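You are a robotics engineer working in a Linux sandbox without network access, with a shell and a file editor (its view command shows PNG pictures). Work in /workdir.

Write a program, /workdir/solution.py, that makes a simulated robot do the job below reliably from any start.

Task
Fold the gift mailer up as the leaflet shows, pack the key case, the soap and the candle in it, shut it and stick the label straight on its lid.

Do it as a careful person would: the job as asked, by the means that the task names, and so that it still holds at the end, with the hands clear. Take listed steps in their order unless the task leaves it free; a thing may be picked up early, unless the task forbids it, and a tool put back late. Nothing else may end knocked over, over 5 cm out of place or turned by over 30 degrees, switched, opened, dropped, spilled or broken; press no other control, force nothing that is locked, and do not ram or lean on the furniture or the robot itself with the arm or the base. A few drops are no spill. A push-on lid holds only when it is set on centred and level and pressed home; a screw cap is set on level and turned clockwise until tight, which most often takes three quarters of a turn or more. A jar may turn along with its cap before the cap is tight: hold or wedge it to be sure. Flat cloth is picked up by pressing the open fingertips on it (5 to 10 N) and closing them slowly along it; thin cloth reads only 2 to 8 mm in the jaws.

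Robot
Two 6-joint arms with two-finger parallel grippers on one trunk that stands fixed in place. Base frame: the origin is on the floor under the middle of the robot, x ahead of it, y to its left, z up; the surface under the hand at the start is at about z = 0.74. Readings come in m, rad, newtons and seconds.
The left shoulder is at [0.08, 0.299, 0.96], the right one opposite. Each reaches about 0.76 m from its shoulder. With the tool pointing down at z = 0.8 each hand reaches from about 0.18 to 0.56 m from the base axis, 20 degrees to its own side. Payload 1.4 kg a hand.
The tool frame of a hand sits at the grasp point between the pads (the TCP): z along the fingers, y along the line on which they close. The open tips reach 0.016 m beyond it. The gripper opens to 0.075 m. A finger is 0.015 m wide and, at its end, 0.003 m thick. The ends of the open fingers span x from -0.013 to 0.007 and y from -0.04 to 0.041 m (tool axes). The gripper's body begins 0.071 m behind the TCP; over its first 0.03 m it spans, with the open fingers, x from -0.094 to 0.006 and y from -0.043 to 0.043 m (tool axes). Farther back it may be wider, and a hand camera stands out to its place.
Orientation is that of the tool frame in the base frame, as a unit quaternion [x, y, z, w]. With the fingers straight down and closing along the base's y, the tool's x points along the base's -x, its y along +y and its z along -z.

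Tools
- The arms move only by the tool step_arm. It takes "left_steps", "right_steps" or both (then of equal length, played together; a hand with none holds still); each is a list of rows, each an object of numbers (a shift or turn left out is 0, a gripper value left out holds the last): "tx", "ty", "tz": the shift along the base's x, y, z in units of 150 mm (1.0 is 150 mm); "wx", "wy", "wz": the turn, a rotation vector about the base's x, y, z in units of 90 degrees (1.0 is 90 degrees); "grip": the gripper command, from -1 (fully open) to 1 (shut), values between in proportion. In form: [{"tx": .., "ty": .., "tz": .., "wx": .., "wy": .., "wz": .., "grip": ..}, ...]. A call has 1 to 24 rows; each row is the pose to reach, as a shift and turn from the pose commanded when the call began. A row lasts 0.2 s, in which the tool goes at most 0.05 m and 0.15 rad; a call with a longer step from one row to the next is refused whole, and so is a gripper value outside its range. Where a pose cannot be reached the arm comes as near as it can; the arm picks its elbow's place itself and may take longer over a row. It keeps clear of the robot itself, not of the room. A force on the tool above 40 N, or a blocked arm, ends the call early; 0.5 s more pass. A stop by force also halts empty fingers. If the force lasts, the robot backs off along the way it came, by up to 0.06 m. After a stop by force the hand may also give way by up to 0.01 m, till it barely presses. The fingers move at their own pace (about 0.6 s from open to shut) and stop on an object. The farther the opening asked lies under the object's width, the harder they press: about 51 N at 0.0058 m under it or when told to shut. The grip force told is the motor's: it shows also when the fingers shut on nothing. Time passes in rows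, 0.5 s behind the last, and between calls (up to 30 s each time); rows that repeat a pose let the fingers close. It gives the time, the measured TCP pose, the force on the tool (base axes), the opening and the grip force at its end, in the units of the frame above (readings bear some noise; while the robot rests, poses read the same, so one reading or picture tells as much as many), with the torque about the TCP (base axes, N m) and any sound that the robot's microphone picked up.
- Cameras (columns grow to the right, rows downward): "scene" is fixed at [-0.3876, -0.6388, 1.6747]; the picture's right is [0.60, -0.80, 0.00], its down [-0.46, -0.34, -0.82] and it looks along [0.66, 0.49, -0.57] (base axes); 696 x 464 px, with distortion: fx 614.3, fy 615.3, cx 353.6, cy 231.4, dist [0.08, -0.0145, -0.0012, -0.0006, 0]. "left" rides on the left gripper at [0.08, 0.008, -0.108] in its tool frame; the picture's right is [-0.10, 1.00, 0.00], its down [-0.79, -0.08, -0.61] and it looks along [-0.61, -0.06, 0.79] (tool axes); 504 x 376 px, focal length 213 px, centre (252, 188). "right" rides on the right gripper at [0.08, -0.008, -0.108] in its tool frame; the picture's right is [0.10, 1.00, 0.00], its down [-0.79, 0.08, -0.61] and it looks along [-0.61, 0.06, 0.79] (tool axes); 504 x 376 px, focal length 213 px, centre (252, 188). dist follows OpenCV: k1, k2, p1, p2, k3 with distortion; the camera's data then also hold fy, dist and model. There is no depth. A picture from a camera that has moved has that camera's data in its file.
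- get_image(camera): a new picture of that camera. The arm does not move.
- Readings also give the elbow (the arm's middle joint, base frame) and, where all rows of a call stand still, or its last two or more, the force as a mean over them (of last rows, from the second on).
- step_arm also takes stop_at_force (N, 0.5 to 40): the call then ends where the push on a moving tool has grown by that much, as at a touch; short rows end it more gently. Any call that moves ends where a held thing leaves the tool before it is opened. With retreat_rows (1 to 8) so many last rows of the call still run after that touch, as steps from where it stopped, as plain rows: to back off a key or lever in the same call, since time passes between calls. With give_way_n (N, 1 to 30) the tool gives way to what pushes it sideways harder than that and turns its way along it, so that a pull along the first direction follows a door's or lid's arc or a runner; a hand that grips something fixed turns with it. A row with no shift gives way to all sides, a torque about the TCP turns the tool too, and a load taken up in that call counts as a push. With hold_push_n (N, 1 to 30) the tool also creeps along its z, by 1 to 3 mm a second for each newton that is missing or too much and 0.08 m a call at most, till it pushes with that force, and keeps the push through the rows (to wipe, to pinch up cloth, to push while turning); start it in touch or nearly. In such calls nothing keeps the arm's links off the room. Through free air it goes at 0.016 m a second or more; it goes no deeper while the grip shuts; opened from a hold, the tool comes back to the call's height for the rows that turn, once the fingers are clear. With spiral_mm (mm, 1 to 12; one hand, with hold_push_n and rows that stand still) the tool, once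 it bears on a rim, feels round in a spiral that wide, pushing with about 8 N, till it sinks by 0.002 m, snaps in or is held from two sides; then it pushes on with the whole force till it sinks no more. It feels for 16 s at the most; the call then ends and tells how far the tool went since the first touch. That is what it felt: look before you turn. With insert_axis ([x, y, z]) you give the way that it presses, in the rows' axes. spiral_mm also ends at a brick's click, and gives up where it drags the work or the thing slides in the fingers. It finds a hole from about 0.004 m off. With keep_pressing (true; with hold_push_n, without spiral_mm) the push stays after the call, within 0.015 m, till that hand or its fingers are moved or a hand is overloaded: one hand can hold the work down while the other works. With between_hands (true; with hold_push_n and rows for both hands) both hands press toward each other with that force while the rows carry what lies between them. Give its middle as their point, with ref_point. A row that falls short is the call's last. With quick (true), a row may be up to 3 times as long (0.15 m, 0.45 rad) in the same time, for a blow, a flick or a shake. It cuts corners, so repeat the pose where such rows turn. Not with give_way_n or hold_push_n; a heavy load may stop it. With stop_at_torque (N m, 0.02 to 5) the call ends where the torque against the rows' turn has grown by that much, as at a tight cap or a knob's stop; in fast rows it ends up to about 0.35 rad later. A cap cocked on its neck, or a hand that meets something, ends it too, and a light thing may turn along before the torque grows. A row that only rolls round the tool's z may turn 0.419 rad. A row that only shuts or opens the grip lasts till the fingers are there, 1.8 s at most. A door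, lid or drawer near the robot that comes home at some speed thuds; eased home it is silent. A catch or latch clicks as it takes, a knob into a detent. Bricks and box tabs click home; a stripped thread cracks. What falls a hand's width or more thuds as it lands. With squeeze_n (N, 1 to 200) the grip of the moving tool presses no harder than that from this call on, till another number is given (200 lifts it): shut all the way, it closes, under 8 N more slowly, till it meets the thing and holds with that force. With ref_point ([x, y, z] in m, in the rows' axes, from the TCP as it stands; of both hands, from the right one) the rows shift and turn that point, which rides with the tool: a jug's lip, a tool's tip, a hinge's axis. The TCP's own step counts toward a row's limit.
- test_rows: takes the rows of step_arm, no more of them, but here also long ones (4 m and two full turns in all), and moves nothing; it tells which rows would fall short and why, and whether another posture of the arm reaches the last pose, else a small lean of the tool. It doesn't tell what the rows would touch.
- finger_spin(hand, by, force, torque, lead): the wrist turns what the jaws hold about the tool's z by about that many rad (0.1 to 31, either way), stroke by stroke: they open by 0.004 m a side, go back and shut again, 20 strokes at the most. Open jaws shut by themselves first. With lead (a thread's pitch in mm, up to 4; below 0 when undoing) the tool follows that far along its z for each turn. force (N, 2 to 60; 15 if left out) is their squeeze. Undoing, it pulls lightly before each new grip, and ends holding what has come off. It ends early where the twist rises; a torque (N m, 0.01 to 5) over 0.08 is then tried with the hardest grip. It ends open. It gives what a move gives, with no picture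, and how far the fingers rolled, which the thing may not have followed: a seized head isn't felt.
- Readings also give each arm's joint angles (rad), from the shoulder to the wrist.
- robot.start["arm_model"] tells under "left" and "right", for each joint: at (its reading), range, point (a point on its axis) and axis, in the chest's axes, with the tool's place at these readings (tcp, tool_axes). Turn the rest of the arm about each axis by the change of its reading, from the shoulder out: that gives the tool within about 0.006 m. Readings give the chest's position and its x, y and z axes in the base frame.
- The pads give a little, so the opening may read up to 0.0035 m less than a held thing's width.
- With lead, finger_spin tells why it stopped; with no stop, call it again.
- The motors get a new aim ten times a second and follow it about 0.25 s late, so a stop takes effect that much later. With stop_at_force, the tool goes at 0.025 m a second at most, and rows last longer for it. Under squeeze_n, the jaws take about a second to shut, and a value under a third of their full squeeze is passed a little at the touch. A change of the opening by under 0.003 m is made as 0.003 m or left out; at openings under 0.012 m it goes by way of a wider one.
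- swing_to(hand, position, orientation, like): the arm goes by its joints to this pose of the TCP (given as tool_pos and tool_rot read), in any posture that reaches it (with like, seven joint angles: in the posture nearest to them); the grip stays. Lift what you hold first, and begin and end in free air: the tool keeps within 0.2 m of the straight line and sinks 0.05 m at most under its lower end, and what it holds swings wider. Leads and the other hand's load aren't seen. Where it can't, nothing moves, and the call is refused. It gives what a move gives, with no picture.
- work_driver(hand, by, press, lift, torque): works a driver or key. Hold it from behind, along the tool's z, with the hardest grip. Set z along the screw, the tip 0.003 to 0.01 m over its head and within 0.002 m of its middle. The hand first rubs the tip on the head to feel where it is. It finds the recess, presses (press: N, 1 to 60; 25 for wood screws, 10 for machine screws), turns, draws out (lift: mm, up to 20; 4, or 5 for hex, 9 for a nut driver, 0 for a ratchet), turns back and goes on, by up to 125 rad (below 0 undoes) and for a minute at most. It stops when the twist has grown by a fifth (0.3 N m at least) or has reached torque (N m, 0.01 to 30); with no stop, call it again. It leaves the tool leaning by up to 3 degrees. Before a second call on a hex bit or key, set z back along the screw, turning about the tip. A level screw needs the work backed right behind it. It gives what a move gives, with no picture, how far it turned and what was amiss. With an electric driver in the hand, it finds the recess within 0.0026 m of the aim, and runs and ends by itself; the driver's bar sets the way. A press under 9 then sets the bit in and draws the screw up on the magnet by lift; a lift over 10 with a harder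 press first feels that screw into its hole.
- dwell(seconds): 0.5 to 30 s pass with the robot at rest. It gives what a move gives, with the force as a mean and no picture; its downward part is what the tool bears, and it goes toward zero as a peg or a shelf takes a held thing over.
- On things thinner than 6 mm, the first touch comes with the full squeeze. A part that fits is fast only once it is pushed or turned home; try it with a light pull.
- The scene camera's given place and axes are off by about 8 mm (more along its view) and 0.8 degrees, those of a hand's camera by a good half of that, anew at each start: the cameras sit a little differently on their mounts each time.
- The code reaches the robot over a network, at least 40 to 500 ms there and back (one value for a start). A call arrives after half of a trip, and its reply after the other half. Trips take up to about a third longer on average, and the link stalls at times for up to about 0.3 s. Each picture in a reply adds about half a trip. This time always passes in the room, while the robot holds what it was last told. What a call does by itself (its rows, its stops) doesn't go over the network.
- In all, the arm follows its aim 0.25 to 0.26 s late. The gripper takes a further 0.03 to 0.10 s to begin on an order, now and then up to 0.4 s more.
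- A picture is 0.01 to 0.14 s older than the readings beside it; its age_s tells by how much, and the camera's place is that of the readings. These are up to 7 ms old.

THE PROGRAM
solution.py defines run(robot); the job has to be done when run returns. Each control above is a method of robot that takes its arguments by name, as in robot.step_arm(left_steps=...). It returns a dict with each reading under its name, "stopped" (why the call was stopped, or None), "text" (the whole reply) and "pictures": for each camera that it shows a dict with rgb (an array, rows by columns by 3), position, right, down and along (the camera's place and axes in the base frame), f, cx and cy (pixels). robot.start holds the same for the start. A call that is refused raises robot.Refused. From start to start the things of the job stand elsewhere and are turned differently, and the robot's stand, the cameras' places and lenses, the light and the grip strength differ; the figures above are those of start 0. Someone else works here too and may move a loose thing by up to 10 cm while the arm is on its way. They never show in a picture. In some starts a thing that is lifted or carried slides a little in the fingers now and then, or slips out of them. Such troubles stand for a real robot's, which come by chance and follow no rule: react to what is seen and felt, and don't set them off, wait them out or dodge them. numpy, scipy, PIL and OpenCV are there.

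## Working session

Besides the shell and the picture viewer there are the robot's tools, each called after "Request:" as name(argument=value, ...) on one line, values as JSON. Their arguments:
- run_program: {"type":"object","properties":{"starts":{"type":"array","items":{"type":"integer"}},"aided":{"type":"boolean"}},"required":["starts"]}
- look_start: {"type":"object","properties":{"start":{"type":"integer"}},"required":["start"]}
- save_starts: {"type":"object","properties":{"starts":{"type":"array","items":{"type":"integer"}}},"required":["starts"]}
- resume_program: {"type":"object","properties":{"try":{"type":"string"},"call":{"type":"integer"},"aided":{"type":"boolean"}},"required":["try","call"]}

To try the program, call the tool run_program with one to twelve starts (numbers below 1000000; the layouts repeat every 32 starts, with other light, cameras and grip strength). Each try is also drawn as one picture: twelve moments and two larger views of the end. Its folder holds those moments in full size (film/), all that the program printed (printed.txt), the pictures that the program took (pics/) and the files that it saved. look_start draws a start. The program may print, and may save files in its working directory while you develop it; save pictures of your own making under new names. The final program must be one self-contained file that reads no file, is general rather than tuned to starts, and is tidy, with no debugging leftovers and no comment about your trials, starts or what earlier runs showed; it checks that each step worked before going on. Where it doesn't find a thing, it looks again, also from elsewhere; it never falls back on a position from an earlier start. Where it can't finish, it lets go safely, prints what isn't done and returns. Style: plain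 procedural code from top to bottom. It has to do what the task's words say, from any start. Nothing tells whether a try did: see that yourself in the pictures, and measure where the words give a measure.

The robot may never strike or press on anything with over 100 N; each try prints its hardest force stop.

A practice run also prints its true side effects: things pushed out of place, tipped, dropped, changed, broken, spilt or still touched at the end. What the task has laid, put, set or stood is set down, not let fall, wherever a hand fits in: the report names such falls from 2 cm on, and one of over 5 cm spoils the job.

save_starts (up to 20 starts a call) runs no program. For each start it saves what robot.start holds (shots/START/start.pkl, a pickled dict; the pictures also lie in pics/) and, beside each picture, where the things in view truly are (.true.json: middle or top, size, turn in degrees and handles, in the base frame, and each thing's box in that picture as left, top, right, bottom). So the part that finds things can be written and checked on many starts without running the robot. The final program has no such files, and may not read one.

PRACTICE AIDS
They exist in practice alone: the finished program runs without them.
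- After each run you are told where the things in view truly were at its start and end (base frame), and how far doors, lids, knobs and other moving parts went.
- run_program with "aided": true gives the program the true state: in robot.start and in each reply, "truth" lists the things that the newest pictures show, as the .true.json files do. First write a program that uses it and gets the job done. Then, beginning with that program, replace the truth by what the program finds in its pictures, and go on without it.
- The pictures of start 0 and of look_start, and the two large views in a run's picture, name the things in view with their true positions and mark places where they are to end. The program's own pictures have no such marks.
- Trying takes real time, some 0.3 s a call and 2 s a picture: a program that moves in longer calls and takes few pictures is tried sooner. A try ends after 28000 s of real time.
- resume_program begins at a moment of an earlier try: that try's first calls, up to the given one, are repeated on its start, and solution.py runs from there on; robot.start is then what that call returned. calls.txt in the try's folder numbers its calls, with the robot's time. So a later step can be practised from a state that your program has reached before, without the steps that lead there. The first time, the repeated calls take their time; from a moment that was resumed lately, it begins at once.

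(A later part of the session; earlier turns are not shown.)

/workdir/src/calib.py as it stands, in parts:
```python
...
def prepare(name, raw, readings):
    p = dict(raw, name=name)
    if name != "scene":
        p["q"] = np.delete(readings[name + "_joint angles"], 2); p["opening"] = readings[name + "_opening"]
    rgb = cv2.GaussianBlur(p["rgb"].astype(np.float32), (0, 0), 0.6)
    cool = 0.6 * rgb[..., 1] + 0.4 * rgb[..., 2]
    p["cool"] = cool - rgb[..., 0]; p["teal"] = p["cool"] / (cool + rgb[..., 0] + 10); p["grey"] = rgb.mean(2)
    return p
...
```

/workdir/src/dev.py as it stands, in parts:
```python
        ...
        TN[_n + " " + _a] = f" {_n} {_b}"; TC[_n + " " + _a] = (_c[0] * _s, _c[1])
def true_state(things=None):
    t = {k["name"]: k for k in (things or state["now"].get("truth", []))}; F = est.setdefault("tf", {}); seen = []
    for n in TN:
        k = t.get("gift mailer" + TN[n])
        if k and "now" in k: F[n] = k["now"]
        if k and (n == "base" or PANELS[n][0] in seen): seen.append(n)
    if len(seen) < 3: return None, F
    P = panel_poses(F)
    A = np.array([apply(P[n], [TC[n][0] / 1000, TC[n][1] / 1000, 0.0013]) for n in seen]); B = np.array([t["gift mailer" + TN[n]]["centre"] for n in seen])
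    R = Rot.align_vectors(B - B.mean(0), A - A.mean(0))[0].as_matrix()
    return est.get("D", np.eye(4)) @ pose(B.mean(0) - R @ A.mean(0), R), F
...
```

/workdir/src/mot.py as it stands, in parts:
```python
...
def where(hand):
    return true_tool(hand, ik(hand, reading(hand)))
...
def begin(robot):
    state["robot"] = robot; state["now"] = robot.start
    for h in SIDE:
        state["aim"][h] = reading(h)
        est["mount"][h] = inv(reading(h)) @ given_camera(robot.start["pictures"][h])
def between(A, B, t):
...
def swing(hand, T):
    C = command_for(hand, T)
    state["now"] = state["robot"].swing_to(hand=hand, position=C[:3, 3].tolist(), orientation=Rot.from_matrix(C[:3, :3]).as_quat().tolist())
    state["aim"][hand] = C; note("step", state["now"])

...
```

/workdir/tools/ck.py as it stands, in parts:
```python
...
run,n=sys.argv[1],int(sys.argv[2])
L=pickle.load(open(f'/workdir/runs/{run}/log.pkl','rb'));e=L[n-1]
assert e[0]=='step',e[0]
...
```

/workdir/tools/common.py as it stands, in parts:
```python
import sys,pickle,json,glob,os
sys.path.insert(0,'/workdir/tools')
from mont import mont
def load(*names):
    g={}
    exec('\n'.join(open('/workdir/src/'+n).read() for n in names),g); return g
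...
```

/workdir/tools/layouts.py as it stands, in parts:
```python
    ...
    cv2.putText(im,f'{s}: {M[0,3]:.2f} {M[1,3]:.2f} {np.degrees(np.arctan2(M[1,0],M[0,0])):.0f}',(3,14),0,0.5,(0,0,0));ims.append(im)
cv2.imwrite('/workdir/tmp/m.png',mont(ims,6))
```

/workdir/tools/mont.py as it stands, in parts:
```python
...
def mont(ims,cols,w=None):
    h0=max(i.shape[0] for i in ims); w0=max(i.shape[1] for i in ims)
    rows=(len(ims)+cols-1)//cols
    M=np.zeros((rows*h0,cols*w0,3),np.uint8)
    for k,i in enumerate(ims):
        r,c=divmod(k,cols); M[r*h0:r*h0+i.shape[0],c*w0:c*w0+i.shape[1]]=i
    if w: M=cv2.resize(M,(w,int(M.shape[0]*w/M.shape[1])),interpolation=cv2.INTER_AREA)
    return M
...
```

```bash
mkdir -p /workdir/src/old; cd /workdir/src; cp *.py old/; cat > a.py <<'E'
"""Folds a gift mailer, packs three gifts in it, shuts it and labels it, with two arms.

Poses are 4x4 matrices in metres.  Places on the mailer are told in millimetres in its own frame:
x to its right, y toward the lid, z up.  The side s is +1 for the right and -1 for the left.
"""
import cv2
import numpy as np
from scipy import ndimage
from scipy.spatial.transform import Rotation

# ---------------------------------------------------------------- geometry

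EX, EY, EZ = np.eye(3)
TABLE = 0.74


def unit(v):
    v = np.asarray(v, float)
    return v / np.linalg.norm(v)


def sincos(deg):
    return np.sin(np.radians(deg)), np.cos(np.radians(deg))


def rot(axis, deg):
    return cv2.Rodrigues(unit(axis) * np.radians(deg))[0]


def pose(p, R=np.eye(3)):
    T = np.eye(4)
    T[:3, :3], T[:3, 3] = R, p
    return T


def inv(T):
    return pose(-T[:3, :3].T @ T[:3, 3], T[:3, :3].T)


def apply(T, points):
    return np.asarray(points, float) @ T[:3, :3].T + T[:3, 3]


def frame(z, x):
    z = unit(z)
    x = unit(x - z * (x @ z))
    return np.column_stack([x, np.cross(z, x), z])


def twist(v):
    return pose(v[:3], cv2.Rodrigues(np.asarray(v[3:], float))[0])


def untwist(T):
    return np.r_[T[:3, 3], Rotation.from_matrix(T[:3, :3]).as_rotvec()]


def offset(x, y, z):
    return pose(np.array([x, y, z]) / 1000)


def about(point, axis, deg):
    """A turn about an axis through a point (mm)."""
    R, p = rot(axis, deg), np.array(point) / 1000
    return pose(p - R @ p, R)


def on_table(x, y, yaw):
    return pose([x, y, TABLE], rot(EZ, yaw))


def yaw_of(T):
    return np.degrees(np.arctan2(T[1, 0], T[0, 0]))


def wrap(deg, period=360):
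    return (deg + period / 2) % period - period / 2


def between(A, B, t):
    turn = Rotation.from_matrix(B[:3, :3] @ A[:3, :3].T).as_rotvec()
    return pose(A[:3, 3] + t * (B[:3, 3] - A[:3, 3]), cv2.Rodrigues(turn * t)[0] @ A[:3, :3])


def distance(A, B):
    d = untwist(inv(A) @ B)
    return np.linalg.norm(d[:3]), np.linalg.norm(d[3:])


# ---------------------------------------------------------------- the arms

LEFT, RIGHT = -1, 1
NAME = {LEFT: "left", RIGHT: "right"}
Q_LOW = np.array([-2.583, -1.536, 0.035, -1.536, 0.035, -2.059])
Q_HIGH = np.array([3.019, 2.059, 3.054, 1.536, 3.107, 2.059])
Q_REF = np.array([0, 0, np.pi / 2, 0, np.pi / 2, 0])
TIP = np.array([0.001, 0, 0.016])
WRIST = np.array([-0.044, 0, -0.1663])


def foot(s):
    return np.array([0.06, -0.3 * s, 0.96])


def forward(s, q):
    """The tool's pose at these joint angles, and a point on each joint's axis with its direction."""
    points = foot(s) + [(0, 0, 0), (0.02, 0, 0), (0.02, 0, 0.264), (0.265, 0, 0.324), (0.339, 0, 0.324), (0.339, 0, 0.324)]
    axes = np.array([s * EZ, EY, EY, EY, -s * EZ, s * EX])
    T = np.eye(4)
    for i in range(6):
        points[i], axes[i] = apply(T, points[i]), T[:3, :3] @ axes[i]
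        R = cv2.Rodrigues(axes[i] * (q[i] - Q_REF[i]))[0]
        T = pose(points[i] - R @ points[i], R) @ T
    return T @ pose(foot(s) + [0.5053, 0, 0.28], frame(EX, -EZ)), points, axes


def inverse(s, T):
    """The joint angles for a tool pose, or None if it is too far."""
    x, z, w = T[:3, 0], T[:3, 2], apply(T, WRIST) - foot(s)
    yaw = np.arctan2(w[1], w[0])
    out = np.array([np.cos(yaw), np.sin(yaw), 0])
    bend = np.arcsin(np.clip(z @ np.cross(EZ, out), -1, 1))
    pitch = np.pi / 2 - np.arctan2(z @ out, -z[2])
    r, h = np.hypot(w[0], w[1]) - 0.02 - 0.074 * np.cos(pitch), w[2] + 0.074 * np.sin(pitch)
    upper, fore, d = 0.264, np.hypot(0.245, 0.06), np.hypot(r, h)
    c = (upper ** 2 + d ** 2 - fore ** 2) / (2 * upper * d)
    if abs(c) > 1:
        return None
    shoulder = np.arctan2(r, h) - np.arccos(c)
    slope = np.arctan2(upper * np.cos(shoulder) - h, r - upper * np.sin(shoulder)) + np.arctan2(0.06, 0.245)
    x0 = -np.sin(pitch) * out - np.cos(pitch) * EZ
    roll = np.arctan2(np.cross(x0, x) @ z, x0 @ x)
    return np.array([s * yaw, shoulder, slope - shoulder + np.pi / 2, pitch - slope, np.pi / 2 - s * bend, s * roll])


def slack(s, T):
    """About how far (rad) the arm is from its limits and from the robot's platform in this pose."""
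    q = inverse(s, T)
    if q is None:
        return -1.0
    return min((q - Q_LOW).min(), (Q_HIGH - q).min(), q[2] - 0.35, 8 * (apply(T, WRIST)[0] - 0.205))


def weight_torques(s, q):
    T, P, A = forward(s, q)
    at = np.array([(P[1] + P[2]) / 2, (P[2] + P[3]) / 2, 0.3 * P[3] + 0.7 * P[4], *apply(T, [(-0.044, 0, -0.15), (-0.04, 0, -0.085)])])
    weights = 9.81 * np.array([1.47, 0.98, 0.47, 0.4, 0.7])
    levers = np.array([0 * EZ] + [weights[i - 1:] @ (at[i - 1:] - P[i]) for i in range(1, 6)])
    return levers[:, 0] * A[:, 1] - levers[:, 1] * A[:, 0]


# ---------------------------------------------------------------- the mailer's shape

CARD = 0.0026
# Each panel of the flat blank: its parent, the crease's distance from the middle, its outline.
PANELS = {
    "base": (None, None, [(88.2, -51.5), (88.2, 51.5), (-88.2, 51.5), (-88.2, -51.5)]),
    "front": ("base", (0, -51.5), [(85, -120.4), (85, -51.5), (-85, -51.5), (-85, -120.4)]),
    "back": ("base", (0, 51.5), [(85, 51.5), (85, 120.4), (-85, 120.4), (-85, 51.5)]),
    "lid": ("back", (0, 120.4), [(77.5, 120.4), (77.5, 220), (-77.5, 220), (-77.5, 120.4)]),
    "tuck": ("lid", (0, 220), [(72.2, 220), (72.2, 263.4), (67.6, 275.7), (55.3, 283.2),
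                               (-55.3, 283.2), (-67.6, 275.7), (-72.2, 263.4), (-72.2, 220)]),
}
for side, word in NAME.items():
    for part, parent, crease, outline in (
            (" front ear", "front", 85, [(85, -118.6), (107.6, -116.9), (132.2, -102.5), (132.2, -58), (130, -53), (85, -53)]),
            (" back ear", "back", 85, [(85, 53), (130, 53), (132.2, 58), (132.2, 102.5), (107.6, 116.9), (85, 118.6)]),
            (" outer", "base", 88.2, [(88.2, -52.3), (157.3, -52.3), (157.3, 52.3), (88.2, 52.3)]),
            (" top", word + " outer", 157.3, [(157.3, -48.8), (164.1, -48.8), (164.1, 48.8), (157.3, 48.8)]),
            (" inner", word + " top", 164.1, [(164.1, -48.6), (231.5, -45.7), (231.5, 45.7), (164.1, 48.6)]),
            (" wing", "lid", 77.5, [(77.5, 123.2), (91.6, 126.6), (106.2, 133.8), (122.3, 147.7), (136.8, 166.5),
                                    (136.8, 192.7), (77.5, 213.8)])):
        PANELS[word + part] = (parent, (crease * side, 0), [(x * side, y) for x, y in outline[::side]])
CREASES = list(PANELS)[1:]
OUTLINES = [np.array(outline) / 1000 for _, _, outline in PANELS.values()]


def bend(name, deg):
    """The turn of a panel about its own crease."""
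    x, y = PANELS[name][1]
    return about((x, y, 1.4), (y, -x, 0), deg)


def panel_poses(bends):
    """Where the flat coordinates of each panel lie in the mailer's frame when the creases have these angles."""
    out = {"base": np.eye(4)}
    for name in CREASES:
        out[name] = out[PANELS[name][0]] @ bend(name, bends.get(name, 0))
    return out


def hangs_from(name, crease):
    return name == crease or (name != "base" and hangs_from(PANELS[name][0], crease))


def inside(outline, xy):
    edge, to = np.roll(outline, -1, 0) - outline, xy[:, None] - outline
    return (edge[:, 0] * to[..., 1] - edge[:, 1] * to[..., 0] > -2e-5).all(1)


def rim_samples():
    """Rows of x, y, tangent, panel number and whether the edge is a cut one, every 4 mm round each panel."""
    rows = []
    for k, (name, outline) in enumerate(zip(PANELS, OUTLINES)):
        kin = [o for other, o in zip(PANELS, OUTLINES) if name == PANELS[other][0] or other == PANELS[name][0]]
        for a, b in zip(outline, np.roll(outline, -1, 0)):
            n, t = int(np.linalg.norm(b - a) / 0.004) - 1, unit(b - a)
            for p in a + np.outer((np.arange(n) + 1) / (n + 1), b - a):
                notch = (name == "front" and np.hypot(p[0], p[1] + 0.12) < 0.014) or (abs(p[0]) > 0.231 and abs(p[1]) < 0.011)
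                if not notch:
                    beyond = p + 0.002 * np.array([[t[1], -t[0]]])
                    rows.append([*p, *t, k, not any(inside(o, beyond)[0] for o in kin)])
    return np.array(rows)


RIM = rim_samples()
RIM_PANEL = RIM[:, 4].astype(int)
RIM_MOVES = np.array([[hangs_from(name, crease) for crease in CREASES] for name in PANELS])[RIM_PANEL]

E
cat > b.py <<'E'

# ---------------------------------------------------------------- what the robot believes

# One Kalman filter holds each arm's errors (joint offsets, camera mount, sag, foot), the scene camera's
# error, the mailer's pose (as a small change of belief["box"]) and the angles of its creases.
PART = {LEFT: np.arange(24), RIGHT: np.arange(24, 48), "scene": np.arange(48, 54), "box": np.arange(54, 60),
        "bends": np.arange(60, 60 + len(CREASES))}
ARM_MEAN = np.r_[np.zeros(12), 0, 0.0006, 0.0001, 0.002, 0.001, 0, 0.0016, 0, -0.0013, 0, -0.008, 0]
ARM_SPREAD = np.r_[0.02, 0.02, 0.02, 0.035, 0.03, 0.04, 0.003, 0.003, 0.005, 0.006, 0.006, 0.006,
                   1e-5, 0.0004, 0.0008, 0.002, 0.002, 1e-5, 0.005, 0.003, 0.002, 0.009, 0.005, 0.001]
JOINT_PLAY = np.array([0.002, 0.001, 0.001, 0.002, 0.003, 0.004])
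belief = {"x": np.r_[ARM_MEAN, ARM_MEAN, np.zeros(12 + len(CREASES))],
          "P": np.diag(np.r_[ARM_SPREAD, ARM_SPREAD, 0.008, 0.008, 0.014, 0.01, 0.01, 0.01, np.full(6 + len(CREASES), 1e-3)] ** 2),
          "box": np.eye(4), "mount": {}}


def forget(index, mean, spread):
    belief["x"][index] = mean
    belief["P"][index, :] = belief["P"][:, index] = 0
    belief["P"][index, index] = np.square(spread)


def expect_box(B, mm, deg, lying=True):
    """Believe that the mailer is at B, give or take so much; when lying, flat on the table."""
    rise, tilt = (0.3, 0.2) if lying else (mm, deg)
    belief["box"] = on_table(B[0, 3], B[1, 3], yaw_of(B)) if lying else B
    forget(PART["box"], 0, np.r_[np.array([mm, mm, rise]) / 1000, np.radians([tilt, tilt, deg])])


def expect_bend(name, deg, spread):
    forget(PART["bends"][CREASES.index(name)], np.radians(deg), np.radians(spread))


def box(x=None):
    return belief["box"] @ twist((belief["x"] if x is None else x)[PART["box"]])


def bends():
    return dict(zip(CREASES, np.degrees(belief["x"][PART["bends"]])))


def doubt(name):
    i = PART["bends"][CREASES.index(name)]
    return np.degrees(np.sqrt(belief["P"][i, i]))


def panel(name):
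    return box() @ panel_poses(bends())[name]


def foot_error(s, errors):
    return pose(foot(s)) @ twist(errors[18:24]) @ pose(-foot(s))


def true_tool(s, q, x=None):
    errors = (belief["x"] if x is None else x)[PART[s]]
    return foot_error(s, errors) @ forward(s, q + errors[:6] + errors[12:18] * weight_torques(s, q))[0]


def motor_angles(s, T):
    errors = belief["x"][PART[s]]
    q = inverse(s, inv(foot_error(s, errors)) @ T)
    return None if q is None else q - errors[:6] - errors[12:18] * weight_torques(s, q)


def kalman(J, miss, R):
    gain = belief["P"] @ J.T @ np.linalg.inv(J @ belief["P"] @ J.T + R)
    belief["x"] = belief["x"] + gain @ miss
    P = belief["P"] - gain @ J @ belief["P"]
    belief["P"] = (P + P.T) / 2


# ---------------------------------------------------------------- pictures

def prepare(source, raw, readings):
    """A picture with its arm's angles and with maps of how teal each pixel is."""
    pic = dict(raw, source=source)
    if source != "scene":
        pic["q"] = np.delete(readings[NAME[source] + "_joint angles"], 2)
    r, g, b = cv2.split(cv2.GaussianBlur(pic["rgb"].astype(np.float32), (0, 0), 0.6))
    cool = 0.6 * g + 0.4 * b
    pic["cool"] = cool - r
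    pic["teal"] = (cool - r) / (cool + r + 10)
    pic["teal"][(pic["teal"] > 0) & ((b > 1.35 * g + 4) | (b < 0.55 * g - 4))] = 0
    return pic


def given_camera(pic):
    return pose(pic["position"], frame(pic["along"], np.array(pic["right"])))


def camera(pic, x=None):
    x, source = belief["x"] if x is None else x, pic["source"]
    if source == "scene":
        return given_camera(pic) @ twist(x[PART[source]])
    return true_tool(source, pic["q"], x) @ belief["mount"][source] @ twist(x[PART[source]][6:12])


def project(pic, C, points):
    v = apply(inv(C), points)
    x, y = v[..., 0] / np.maximum(v[..., 2], 1e-3), v[..., 1] / np.maximum(v[..., 2], 1e-3)
    if "dist" in pic:
        k1, k2, p1, p2, k3 = pic["dist"]
        r2 = np.minimum(x * x + y * y, 1.5)
        g = 1 + r2 * (k1 + r2 * (k2 + r2 * k3))
        x, y = x * g + 2 * p1 * x * y + p2 * (r2 + 2 * x * x), y * g + p1 * (r2 + 2 * y * y) + 2 * p2 * x * y
    return np.stack([x * pic["f"] + pic["cx"], y * pic.get("fy", pic["f"]) + pic["cy"]], -1)


def sample(image, uv, fill=np.nan):
    return ndimage.map_coordinates(image, [uv[..., 1], uv[..., 0]], order=1, cval=fill)


def across(pic, C, points, tangents):
    """Where points of a line show in the picture, and the line's normal there."""
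    uv = project(pic, C, points)
    t = project(pic, C, points + tangents * 1e-3) - uv
    t /= np.linalg.norm(t, axis=1)[:, None] + 1e-12
    return uv, np.c_[-t[:, 1], t[:, 0]]


def top_view(pic, image, xs, ys, z):
    """The picture as a map of the level plane at height z."""
    C, (X, Y) = camera(pic), np.meshgrid(xs, ys, indexing="ij")
    points = np.dstack([X, Y, np.full_like(X, z)])
    return np.where(apply(inv(C), points)[..., 2] > 0.03, sample(image, project(pic, C, points)), np.nan)


def camera_slopes(pic, C, points, normals):
    """How far points move along their normals in the picture for a small twist of the camera."""
    uv = project(pic, C, points)
    return np.stack([((project(pic, C @ twist(e * 1e-5), points) - uv) * normals).sum(1) / 1e-5 for e in np.eye(6)], 1)


def fit_mount(s, pics):
    """Find how a hand's camera sits, from the outline of its open fingers, which stays colourless in all pictures."""
    finger = np.array([(6.1, 56.9, -40.1), (6.7, 44.6, -12.5), (7.2, 40.8, 6.4), (5.7, 40.2, 15.9), (5.0, 37.8, 15.9),
                       (-5.2, 37.7, 16.1), (-18.8, 38.1, 3.5), (-34.3, 38.7, -17.7)]) / 1000
    points, tangents = [], []
    for sign in (1, -1):
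        corners = finger * [1, sign, 1]
        for a, b, n in zip(corners, corners[1:], (8, 8, 8, 2, 3, 8, 8)):
            points += [a + (b - a) * (i + 0.5) / n for i in range(n)]
            tangents += [unit(b - a) * sign] * n
    points, tangents = np.array(points), np.array(tangents)
    pic, colour, C = pics[0], np.mean([np.abs(p["cool"]) for p in pics], 0), belief["mount"][s]
    uv, normals = across(pic, C, points, tangents)
    shifts = np.mgrid[-18:19, -18:19].reshape(2, -1).T
    step = sample(colour, uv + shifts[:, None] + 3 * normals, 0) - sample(colour, uv + shifts[:, None] - 3 * normals, 0)
    m = np.r_[-shifts[np.clip(step, -15, 15).sum(1).argmax()] * 0.15 / pic["f"], 0, 0, 0, 0]
    prior = 1 / ARM_SPREAD[6:12] ** 2
    for reach in (5, 4, 3, 2.5):
        uv, normals = across(pic, C @ twist(m), points, tangents)
        v = sample(colour, uv[:, None] + np.linspace(-reach, reach, 21)[:, None] * normals[:, None], 0)
        low, high = v[:, :2].mean(1), v[:, -2:].mean(1)
        off = (0.5 - np.clip((v - low[:, None]) / (high - low + 1e-6)[:, None], 0, 1).mean(1)) * 2.1 * reach
        w = ((high > low + 12) & (low < 0.45 * high)) / (1 + (3 * off / reach) ** 2)
        J = camera_slopes(pic, C @ twist(m), points, normals)
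        H = J.T @ (J * w[:, None]) + np.diag(prior)
        m = m + np.linalg.solve(H, J.T @ (w * off) - prior * m)
    if w.sum() < 30:
        return False
    i = PART[s][6:12]
    belief["x"][i], belief["P"][np.ix_(i, i)] = m, np.linalg.inv(H)
    return True


def match_blank(pics, centre, span, yaws):
    """The pose of the flat blank that covers the most teal, and the share of its area that is seen to be teal."""
    cell, n, m = 0.004, 75, int(span / 0.004)
    steps = cell * np.arange(-n - m, n + m + 1)
    maps = [top_view(pic, pic["teal"], centre[0] + steps, centre[1] + steps, TABLE + CARD) for pic in pics]
    vote = np.clip(sum((t > 0.12) * 1.0 - (t < -0.1) for t in maps), -1, 1).astype(np.float32)
    best, share = None, -1
    for yaw in yaws:
        shape = np.zeros((2 * n + 1, 2 * n + 1), np.float32)
        for outline in OUTLINES:
            corners = (outline @ rot(EZ, yaw)[:2, :2].T / cell + n)[:, ::-1]
            cv2.fillConvexPoly(shape, np.round(corners * 8).astype(np.int32), 1, shift=3)
        score = cv2.matchTemplate(vote, shape, cv2.TM_CCORR) / shape.sum()
        if score.max() > share:
            i, j = np.unravel_index(score.argmax(), score.shape)
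            best, share = on_table(centre[0] + (i - m) * cell, centre[1] + (j - m) * cell, yaw), score.max()
    return best, share


def card_hit(poses, eye, points):
    """For the ray to each point, the share of the way at which it meets each panel (inf if it misses)."""
    hits = np.full((len(points), len(poses)), np.inf)
    for k, (T, outline) in enumerate(zip(poses, OUTLINES)):
        start, way = apply(inv(T), eye), (points - eye) @ T[:3, :3]
        t = (CARD / 2 - start[2]) / (way[:, 2] + 1e-12)
        hits[:, k] = np.where((t > 0) & inside(outline, start[:2] + t[:, None] * way[:, :2]), t, np.inf)
    return hits


def seen_rim(pic, C, angles):
    """The rim points of the faces that a camera sees, with the card's cut edge or the room next to them."""
    poses = np.array(list(panel_poses(dict(zip(CREASES, np.degrees(angles)))).values()))
    R, eye = poses[RIM_PANEL, :3, :3], C[:3, 3]
    middle = np.einsum("nij,nj->ni", R, np.c_[RIM[:, :2], np.full(len(RIM), CARD / 2)]) + poses[RIM_PANEL, :3, 3]
    tangents = np.einsum("nij,nj->ni", R[..., :2], RIM[:, 2:4])
    facing = ((eye - middle) * R[..., 2]).sum(1) / np.linalg.norm(eye - middle, axis=1)
    half = np.sign(facing)[:, None] * R[..., 2] * CARD / 2
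    points = middle + half
    uv, normals = across(pic, C, points, tangents * np.sign(facing)[:, None])
    depth = apply(inv(C), points)[:, 2]
    keep = (abs(facing) > 0.12) & (depth > 0.03) & (uv > 0).all(1) & (uv < pic["teal"].shape[::-1]).all(1)
    outward = normals @ C[:3, :2].T * (depth / pic["f"])[:, None]
    cut_width = ((project(pic, C, middle - half) - uv) * normals).sum(1) * RIM[:, 5]
    others = RIM_PANEL[keep, None] != np.arange(len(poses))
    within = np.where(others, card_hit(poses, eye, (points - 2 * outward)[keep]), np.inf).min(1)
    beyond = np.where(others, card_hit(poses, eye, (points + 3 * outward)[keep]), np.inf).min(1)
    good = (within > 1) & (np.isinf(beyond) | ((beyond > 1 + 0.006 / depth[keep]) & (cut_width[keep] > 2)))
    index = np.flatnonzero(keep)[good]
    J = np.zeros((len(index), len(CREASES)))
    for k, name in enumerate(CREASES):
        (x, y), T = PANELS[name][1], poses[k + 1]
        swing = np.cross(T[:3, :3] @ unit((y, -x, 0)), points[index] - apply(T, (x / 1000, y / 1000, CARD / 2)))
        J[:, k] = RIM_MOVES[index, k] * ((project(pic, C, points[index] + 1e-5 * swing) - uv[index]) * normals[index]).sum(1) / 1e-5
    J = np.c_[camera_slopes(pic, C, points[index], normals[index]), J]
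    return uv[index], normals[index], J, np.isinf(beyond[good]), index


def find_edges(pic, uv, normals, reach, against_room):
    """How far along each normal the teal ends, whether such an end was found, and whether the view is free there."""
    s, k = np.arange(-reach - 3, reach + 3.01, 0.5), 5
    at = uv[:, None] + s[:, None] * normals[:, None]
    teal, cool = sample(pic["teal"], at), np.nan_to_num(sample(pic["cool"], at))
    drop = np.nan_to_num(teal[:, k - 2:-k - 2] - teal[:, k + 2:len(s) - k + 2])
    ends = np.where(against_room[:, None], teal[:, 2 * k:] < -0.1, (teal[:, k + 2:len(s) - k + 2] < 0.1) & (drop > 0.15) & (reach < 10))
    score = np.where((teal[:, :-2 * k] > 0.12) & ends, drop * (1 - 0.4 * abs(s[k:-k]) / reach), 0)
    j = score.argmax(1) + k
    run = cool[np.arange(len(uv))[:, None], j[:, None] + np.arange(-k, k + 1)]
    run = np.minimum.accumulate(run, axis=1)
    high, low = run[:, :2].mean(1), run[:, -1]
    off = s[j] - 2.75 + 0.5 * np.clip((run - low[:, None]) / (high - low + 1e-6)[:, None], 0, 1).sum(1)
    free = ((teal[:, [0, -1]] > 0.12) | (teal[:, [0, -1]] < -0.1)).all(1)
    return off, score.max(1) > 0.03, free


def fit_box(pic, start=None):
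    """Fit the mailer's outline to a picture and update the belief.  Gives the share of the outline that fits."""
    def view(x):
        return inv(box(x)) @ camera(pic, x)
    C0, angles, n = view(belief["x"]), belief["x"][PART["bends"]], 6 + len(CREASES)
    link, noise = np.zeros((n, len(belief["x"]))), np.diag(np.r_[[2e-4] * 3, [5e-4] * 3, [0.004] * len(CREASES)] ** 2)
    link[6:, PART["bends"]] = np.eye(len(CREASES))
    for i in np.r_[PART[pic["source"]], PART["box"]]:
        link[:6, i] = untwist(inv(C0) @ view(belief["x"] + 1e-5 * (np.arange(len(belief["x"])) == i))) / 1e-5
    if pic["source"] != "scene":
        play = link[:, PART[pic["source"]][:6]] * JOINT_PLAY
        noise += play @ play.T
    spread = link @ belief["P"] @ link.T + noise
    prior, m = np.linalg.inv(spread), np.zeros(n)
    if start is not None:
        m[:6] = untwist(inv(C0) @ inv(start) @ camera(pic))
    for limit in (40, 30, 20, 14, 9, 6, 4, 3, 3):
        uv, normals, J, against_room, index = seen_rim(pic, C0 @ twist(m[:6]), angles + m[6:])
        if len(uv) < 20:
            return 0
        unsure = np.sqrt(((J @ spread) * J).sum(1))
        reach = int(min(limit, 4 + 3 * np.percentile(unsure, 80)))
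        off, found, free = find_edges(pic, uv, normals, reach, against_room)
        found &= abs(off) < 3 + 3.5 * unsure
        scale, d = max(0.6, reach / 4), np.zeros(n)
        for _ in range(6):
            w = found / (1 + ((off - J @ d) / scale) ** 2)
            H = J.T @ (J * w[:, None]) / scale ** 2
            d = np.linalg.solve(H + prior, J.T @ (w * off) / scale ** 2 - prior @ m)
        m = m + d
    fits = found & (abs(off - J @ d) < 1.5)
    share = fits.sum() / max(1, (fits | (free & against_room)).sum())
    pic["fit"] = (uv, fits, free, index, m @ prior @ m)
    if fits.sum() < 20 or share < 0.5:
        return 0
    R = np.linalg.inv(H / 2 + 1e-4 * prior)
    kalman(link, m + R @ prior @ m / 2, R + noise)
    return share

E
cd ..; cat > tools/tv.py <<'E'
import sys,time; sys.path.insert(0,'/workdir/tools')
from common import *
import copy
G=load('a.py','b.py'); O=load('old/kin.py','old/calib.py','old/box.py','old/mot.py','old/dev.py'); globals().update({k:v for k,v in G.items() if not k.startswith('__')})
rng=np.random.default_rng(int(sys.argv[1]) if sys.argv[1:] else 0);ims=[]
for run,idx in (('031_start9',[72,98]),('032_start9',[113,117,136,142,169]),('033_start9',[123,158]),('035_start9',[160,165,166,172,177,191,195]),('036_start9',[195,199,200])):
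    L=pickle.load(open(f'/workdir/runs/{run}/log.pkl','rb'))
    for i in idx:
        e=L[i-1];n=e[0][4:];r=[k for k in L[:i] if k[0]=='step'][-1][1];E=e[4]
        O['est'].update(copy.deepcopy(E))
        for k in L[:i]:
            if 'truth' in k[1]: Bt,F=O['true_state'](k[1]['truth'])
        if Bt is None: print(run,i,'no truth');continue
        belief['x'][:54]=E['x'][:54];belief['P'][:]=0;belief['P'][:54,:54]=E['P'][:54,:54];belief['mount']={-1:E['mount']['left'],1:E['mount']['right']}
        pic=prepare({'left':-1,'right':1}.get(n,n),e[1]['pictures'][n],r)
        lying=Bt[2,3]<0.742 and Bt[2,2]>0.9995
        expect_box(Bt@twist(np.r_[rng.normal(0,.006,3),rng.normal(0,.04,3)]),7,3,lying)
        for c in CREASES:
            sp=8 if abs(F.get(c,0))>5 else 2; expect_bend(c,F.get(c,0)+rng.normal(0,sp),sp)
        t=time.time();sh=fit_box(pic);t=time.time()-t;d=untwist(inv(Bt)@box());b=bends()
        uv,fits,free,index,chi=pic.get('fit',(np.zeros((0,2)),np.zeros(0,bool),[],[],0))
        print(run[:3],i,n[0],'%.2f n=%d chi=%.0f %.1fs'%(sh,fits.sum(),chi,t),np.round(d[:3]*1000,1),np.round(np.degrees(d[3:]),1),' '.join('%s:%.0f/%.0f(%.1f)'%(''.join(w[0] for w in c.split()),b[c],F.get(c,0),doubt(c)) for c in CREASES if abs(F.get(c,0))>5 or abs(b[c])>5))
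        im=cv2.convertScaleAbs(pic['rgb'][...,::-1],alpha=1.4).copy()
        for p,f,fr in zip(uv,fits,free): cv2.circle(im,(int(p[0]*8),int(p[1]*8)),9,(0,255,0) if f else (0,0,255) if fr else (255,0,255),-1,cv2.LINE_AA,3)
        cv2.putText(im,f'{run[:3]} {i}',(3,12),0,.5,(0,255,255));ims.append(im if n!='scene' else im[40:416,100:604])
cv2.imwrite('/workdir/tmp/m.png',mont(ims,4))
E
python3 tools/tv.py
```

```text
031 72 s 0.97 n=256 chi=9 0.2s [-2.  -3.2  3.3] [-0.7  0.6 -0.9] f:87/76(8.0) lt:4/-9(3.9)
031 98 s 0.86 n=187 chi=11 0.2s [-3.4  1.2  0.1] [-0.1  0.8  0.4] f:10/11(1.6) b:100/100(1.5) lt:2/-9(2.7)
032 113 s 0.81 n=269 chi=16 0.2s [-2.5 -3.9 -1.8] [ 0.7 -0.5 -0.9] f:83/88(2.1) b:44/46(1.1)
032 117 l 0.92 n=251 chi=14 0.2s [-0.4 -3.5  4.5] [-1.   0.1 -0.9] f:85/87(0.9) b:44/46(1.2)
032 136 l 0.96 n=126 chi=10 0.1s [-3.8 -3.6 -1.3] [ 1.1 -0.  -1.6] f:89/87(0.7) b:44/46(1.1) lfe:39/50(8.0)
032 142 s 0.84 n=226 chi=77 0.2s [ -8.5 -15.8  37.4] [17.3  0.8 -0.8] f:54/56(1.7) b:46/46(1.7) lfe:55/49(4.1)
032 169 r 0.95 n=98 chi=13 0.1s [ 0.5 -2.3 -0.2] [-0.2 -0.1 -1.6] f:20/53(3.7) b:48/46(1.1) lfe:52/49(8.0)
033 123 l 0.94 n=91 chi=8 0.1s [-4. -5.  3.] [-0.6 -0.1 -1.1] f:86/87(2.7) b:42/46(2.5)
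033 158 l 0.95 n=92 chi=5 0.1s [-5.4 -2.7 -1.4] [ 1.1  0.1 -1.2] f:87/88(0.5) b:43/46(1.8) lfe:97/96(0.8)
035 160 s 0.89 n=258 chi=12 0.2s [-2.8 -2.7 -1.4] [ 1.2  0.  -0.8] f:91/88(1.5) b:43/46(1.0) lfe:92/96(8.0)
035 165 l 0.68 n=71 chi=6 0.2s [ -4.3 -10.8  -0.5] [-0.2  0.1  1. ] f:100/90(1.8) b:46/45(1.1) lfe:82/96(4.5) lo:46/30(2.4) lt:33/17(6.7) li:1/9(7.6) ro:-6/0(2.0)
035 166 r 0.94 n=99 chi=9 0.1s [-1.4 -6.6 -0.5] [-0.3  0.2  0.2] f:89/90(2.2) b:45/45(1.1) lfe:104/96(8.0) lo:30/30(1.8) lt:21/17(5.8) li:2/9(6.2) rbe:6/1(2.0)
035 172 l 0.86 n=131 chi=19 0.2s [-1.5 -3.9 -0.3] [ 0.1  0.1 -1.1] f:133/90(1.5) b:44/45(0.9) lfe:97/97(1.7) lo:90/90(0.5) lt:46/47(3.5) li:13/11(3.5) ri:-6/0(2.0)
035 177 l 0.87 n=118 chi=10 0.2s [-2.6 -5.5 -0.2] [-0.1  0.1 -1.2] f:88/90(1.2) b:45/45(1.0) lfe:94/96(8.0) lo:90/90(0.4) lt:104/97(7.8) li:21/11(8.0)
035 191 l 0.88 n=152 chi=5 0.2s [-2.2 -1.9 -0.5] [-0.1 -0.2 -1. ] f:91/90(1.1) b:45/45(1.3) lfe:87/89(3.6) lo:51/52(0.5) lt:56/57(3.2) li:53/52(3.2)
035 195 r 0.89 n=117 chi=10 0.2s [-1.6 -8.   0.2] [-0.2  0.9 -0.3] f:54/53(1.1) b:42/45(1.1) lfe:81/89(8.0) lo:54/52(2.0) lt:59/57(5.5) li:50/52(5.8)
036 195 l 0.92 n=160 chi=11 0.2s [-0.  -4.3 -0.2] [ 0.1  0.3 -0.5] f:89/90(0.4) b:44/45(1.1) t:5/1(2.0) lfe:97/90(8.0) lo:86/90(0.6) lt:71/79(8.0) li:101/100(8.0)
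036 199 r 0.97 n=149 chi=11 0.1s [-4.5 -5.4 -0. ] [ 0.   0.2 -0.6] f:82/81(0.6) b:45/45(1.0) lfe:84/89(7.9) lo:89/90(2.4) lt:75/80(5.1) li:92/100(6.9)
036 200 s 0.88 n=221 chi=13 0.1s [-1.8 -4.8  0.1] [ 0.1  0.1 -1.2] f:80/81(2.0) b:46/45(1.2) lfe:78/89(6.4) lo:85/90(1.4) lt:81/80(7.9) li:100/100(8.0)
```

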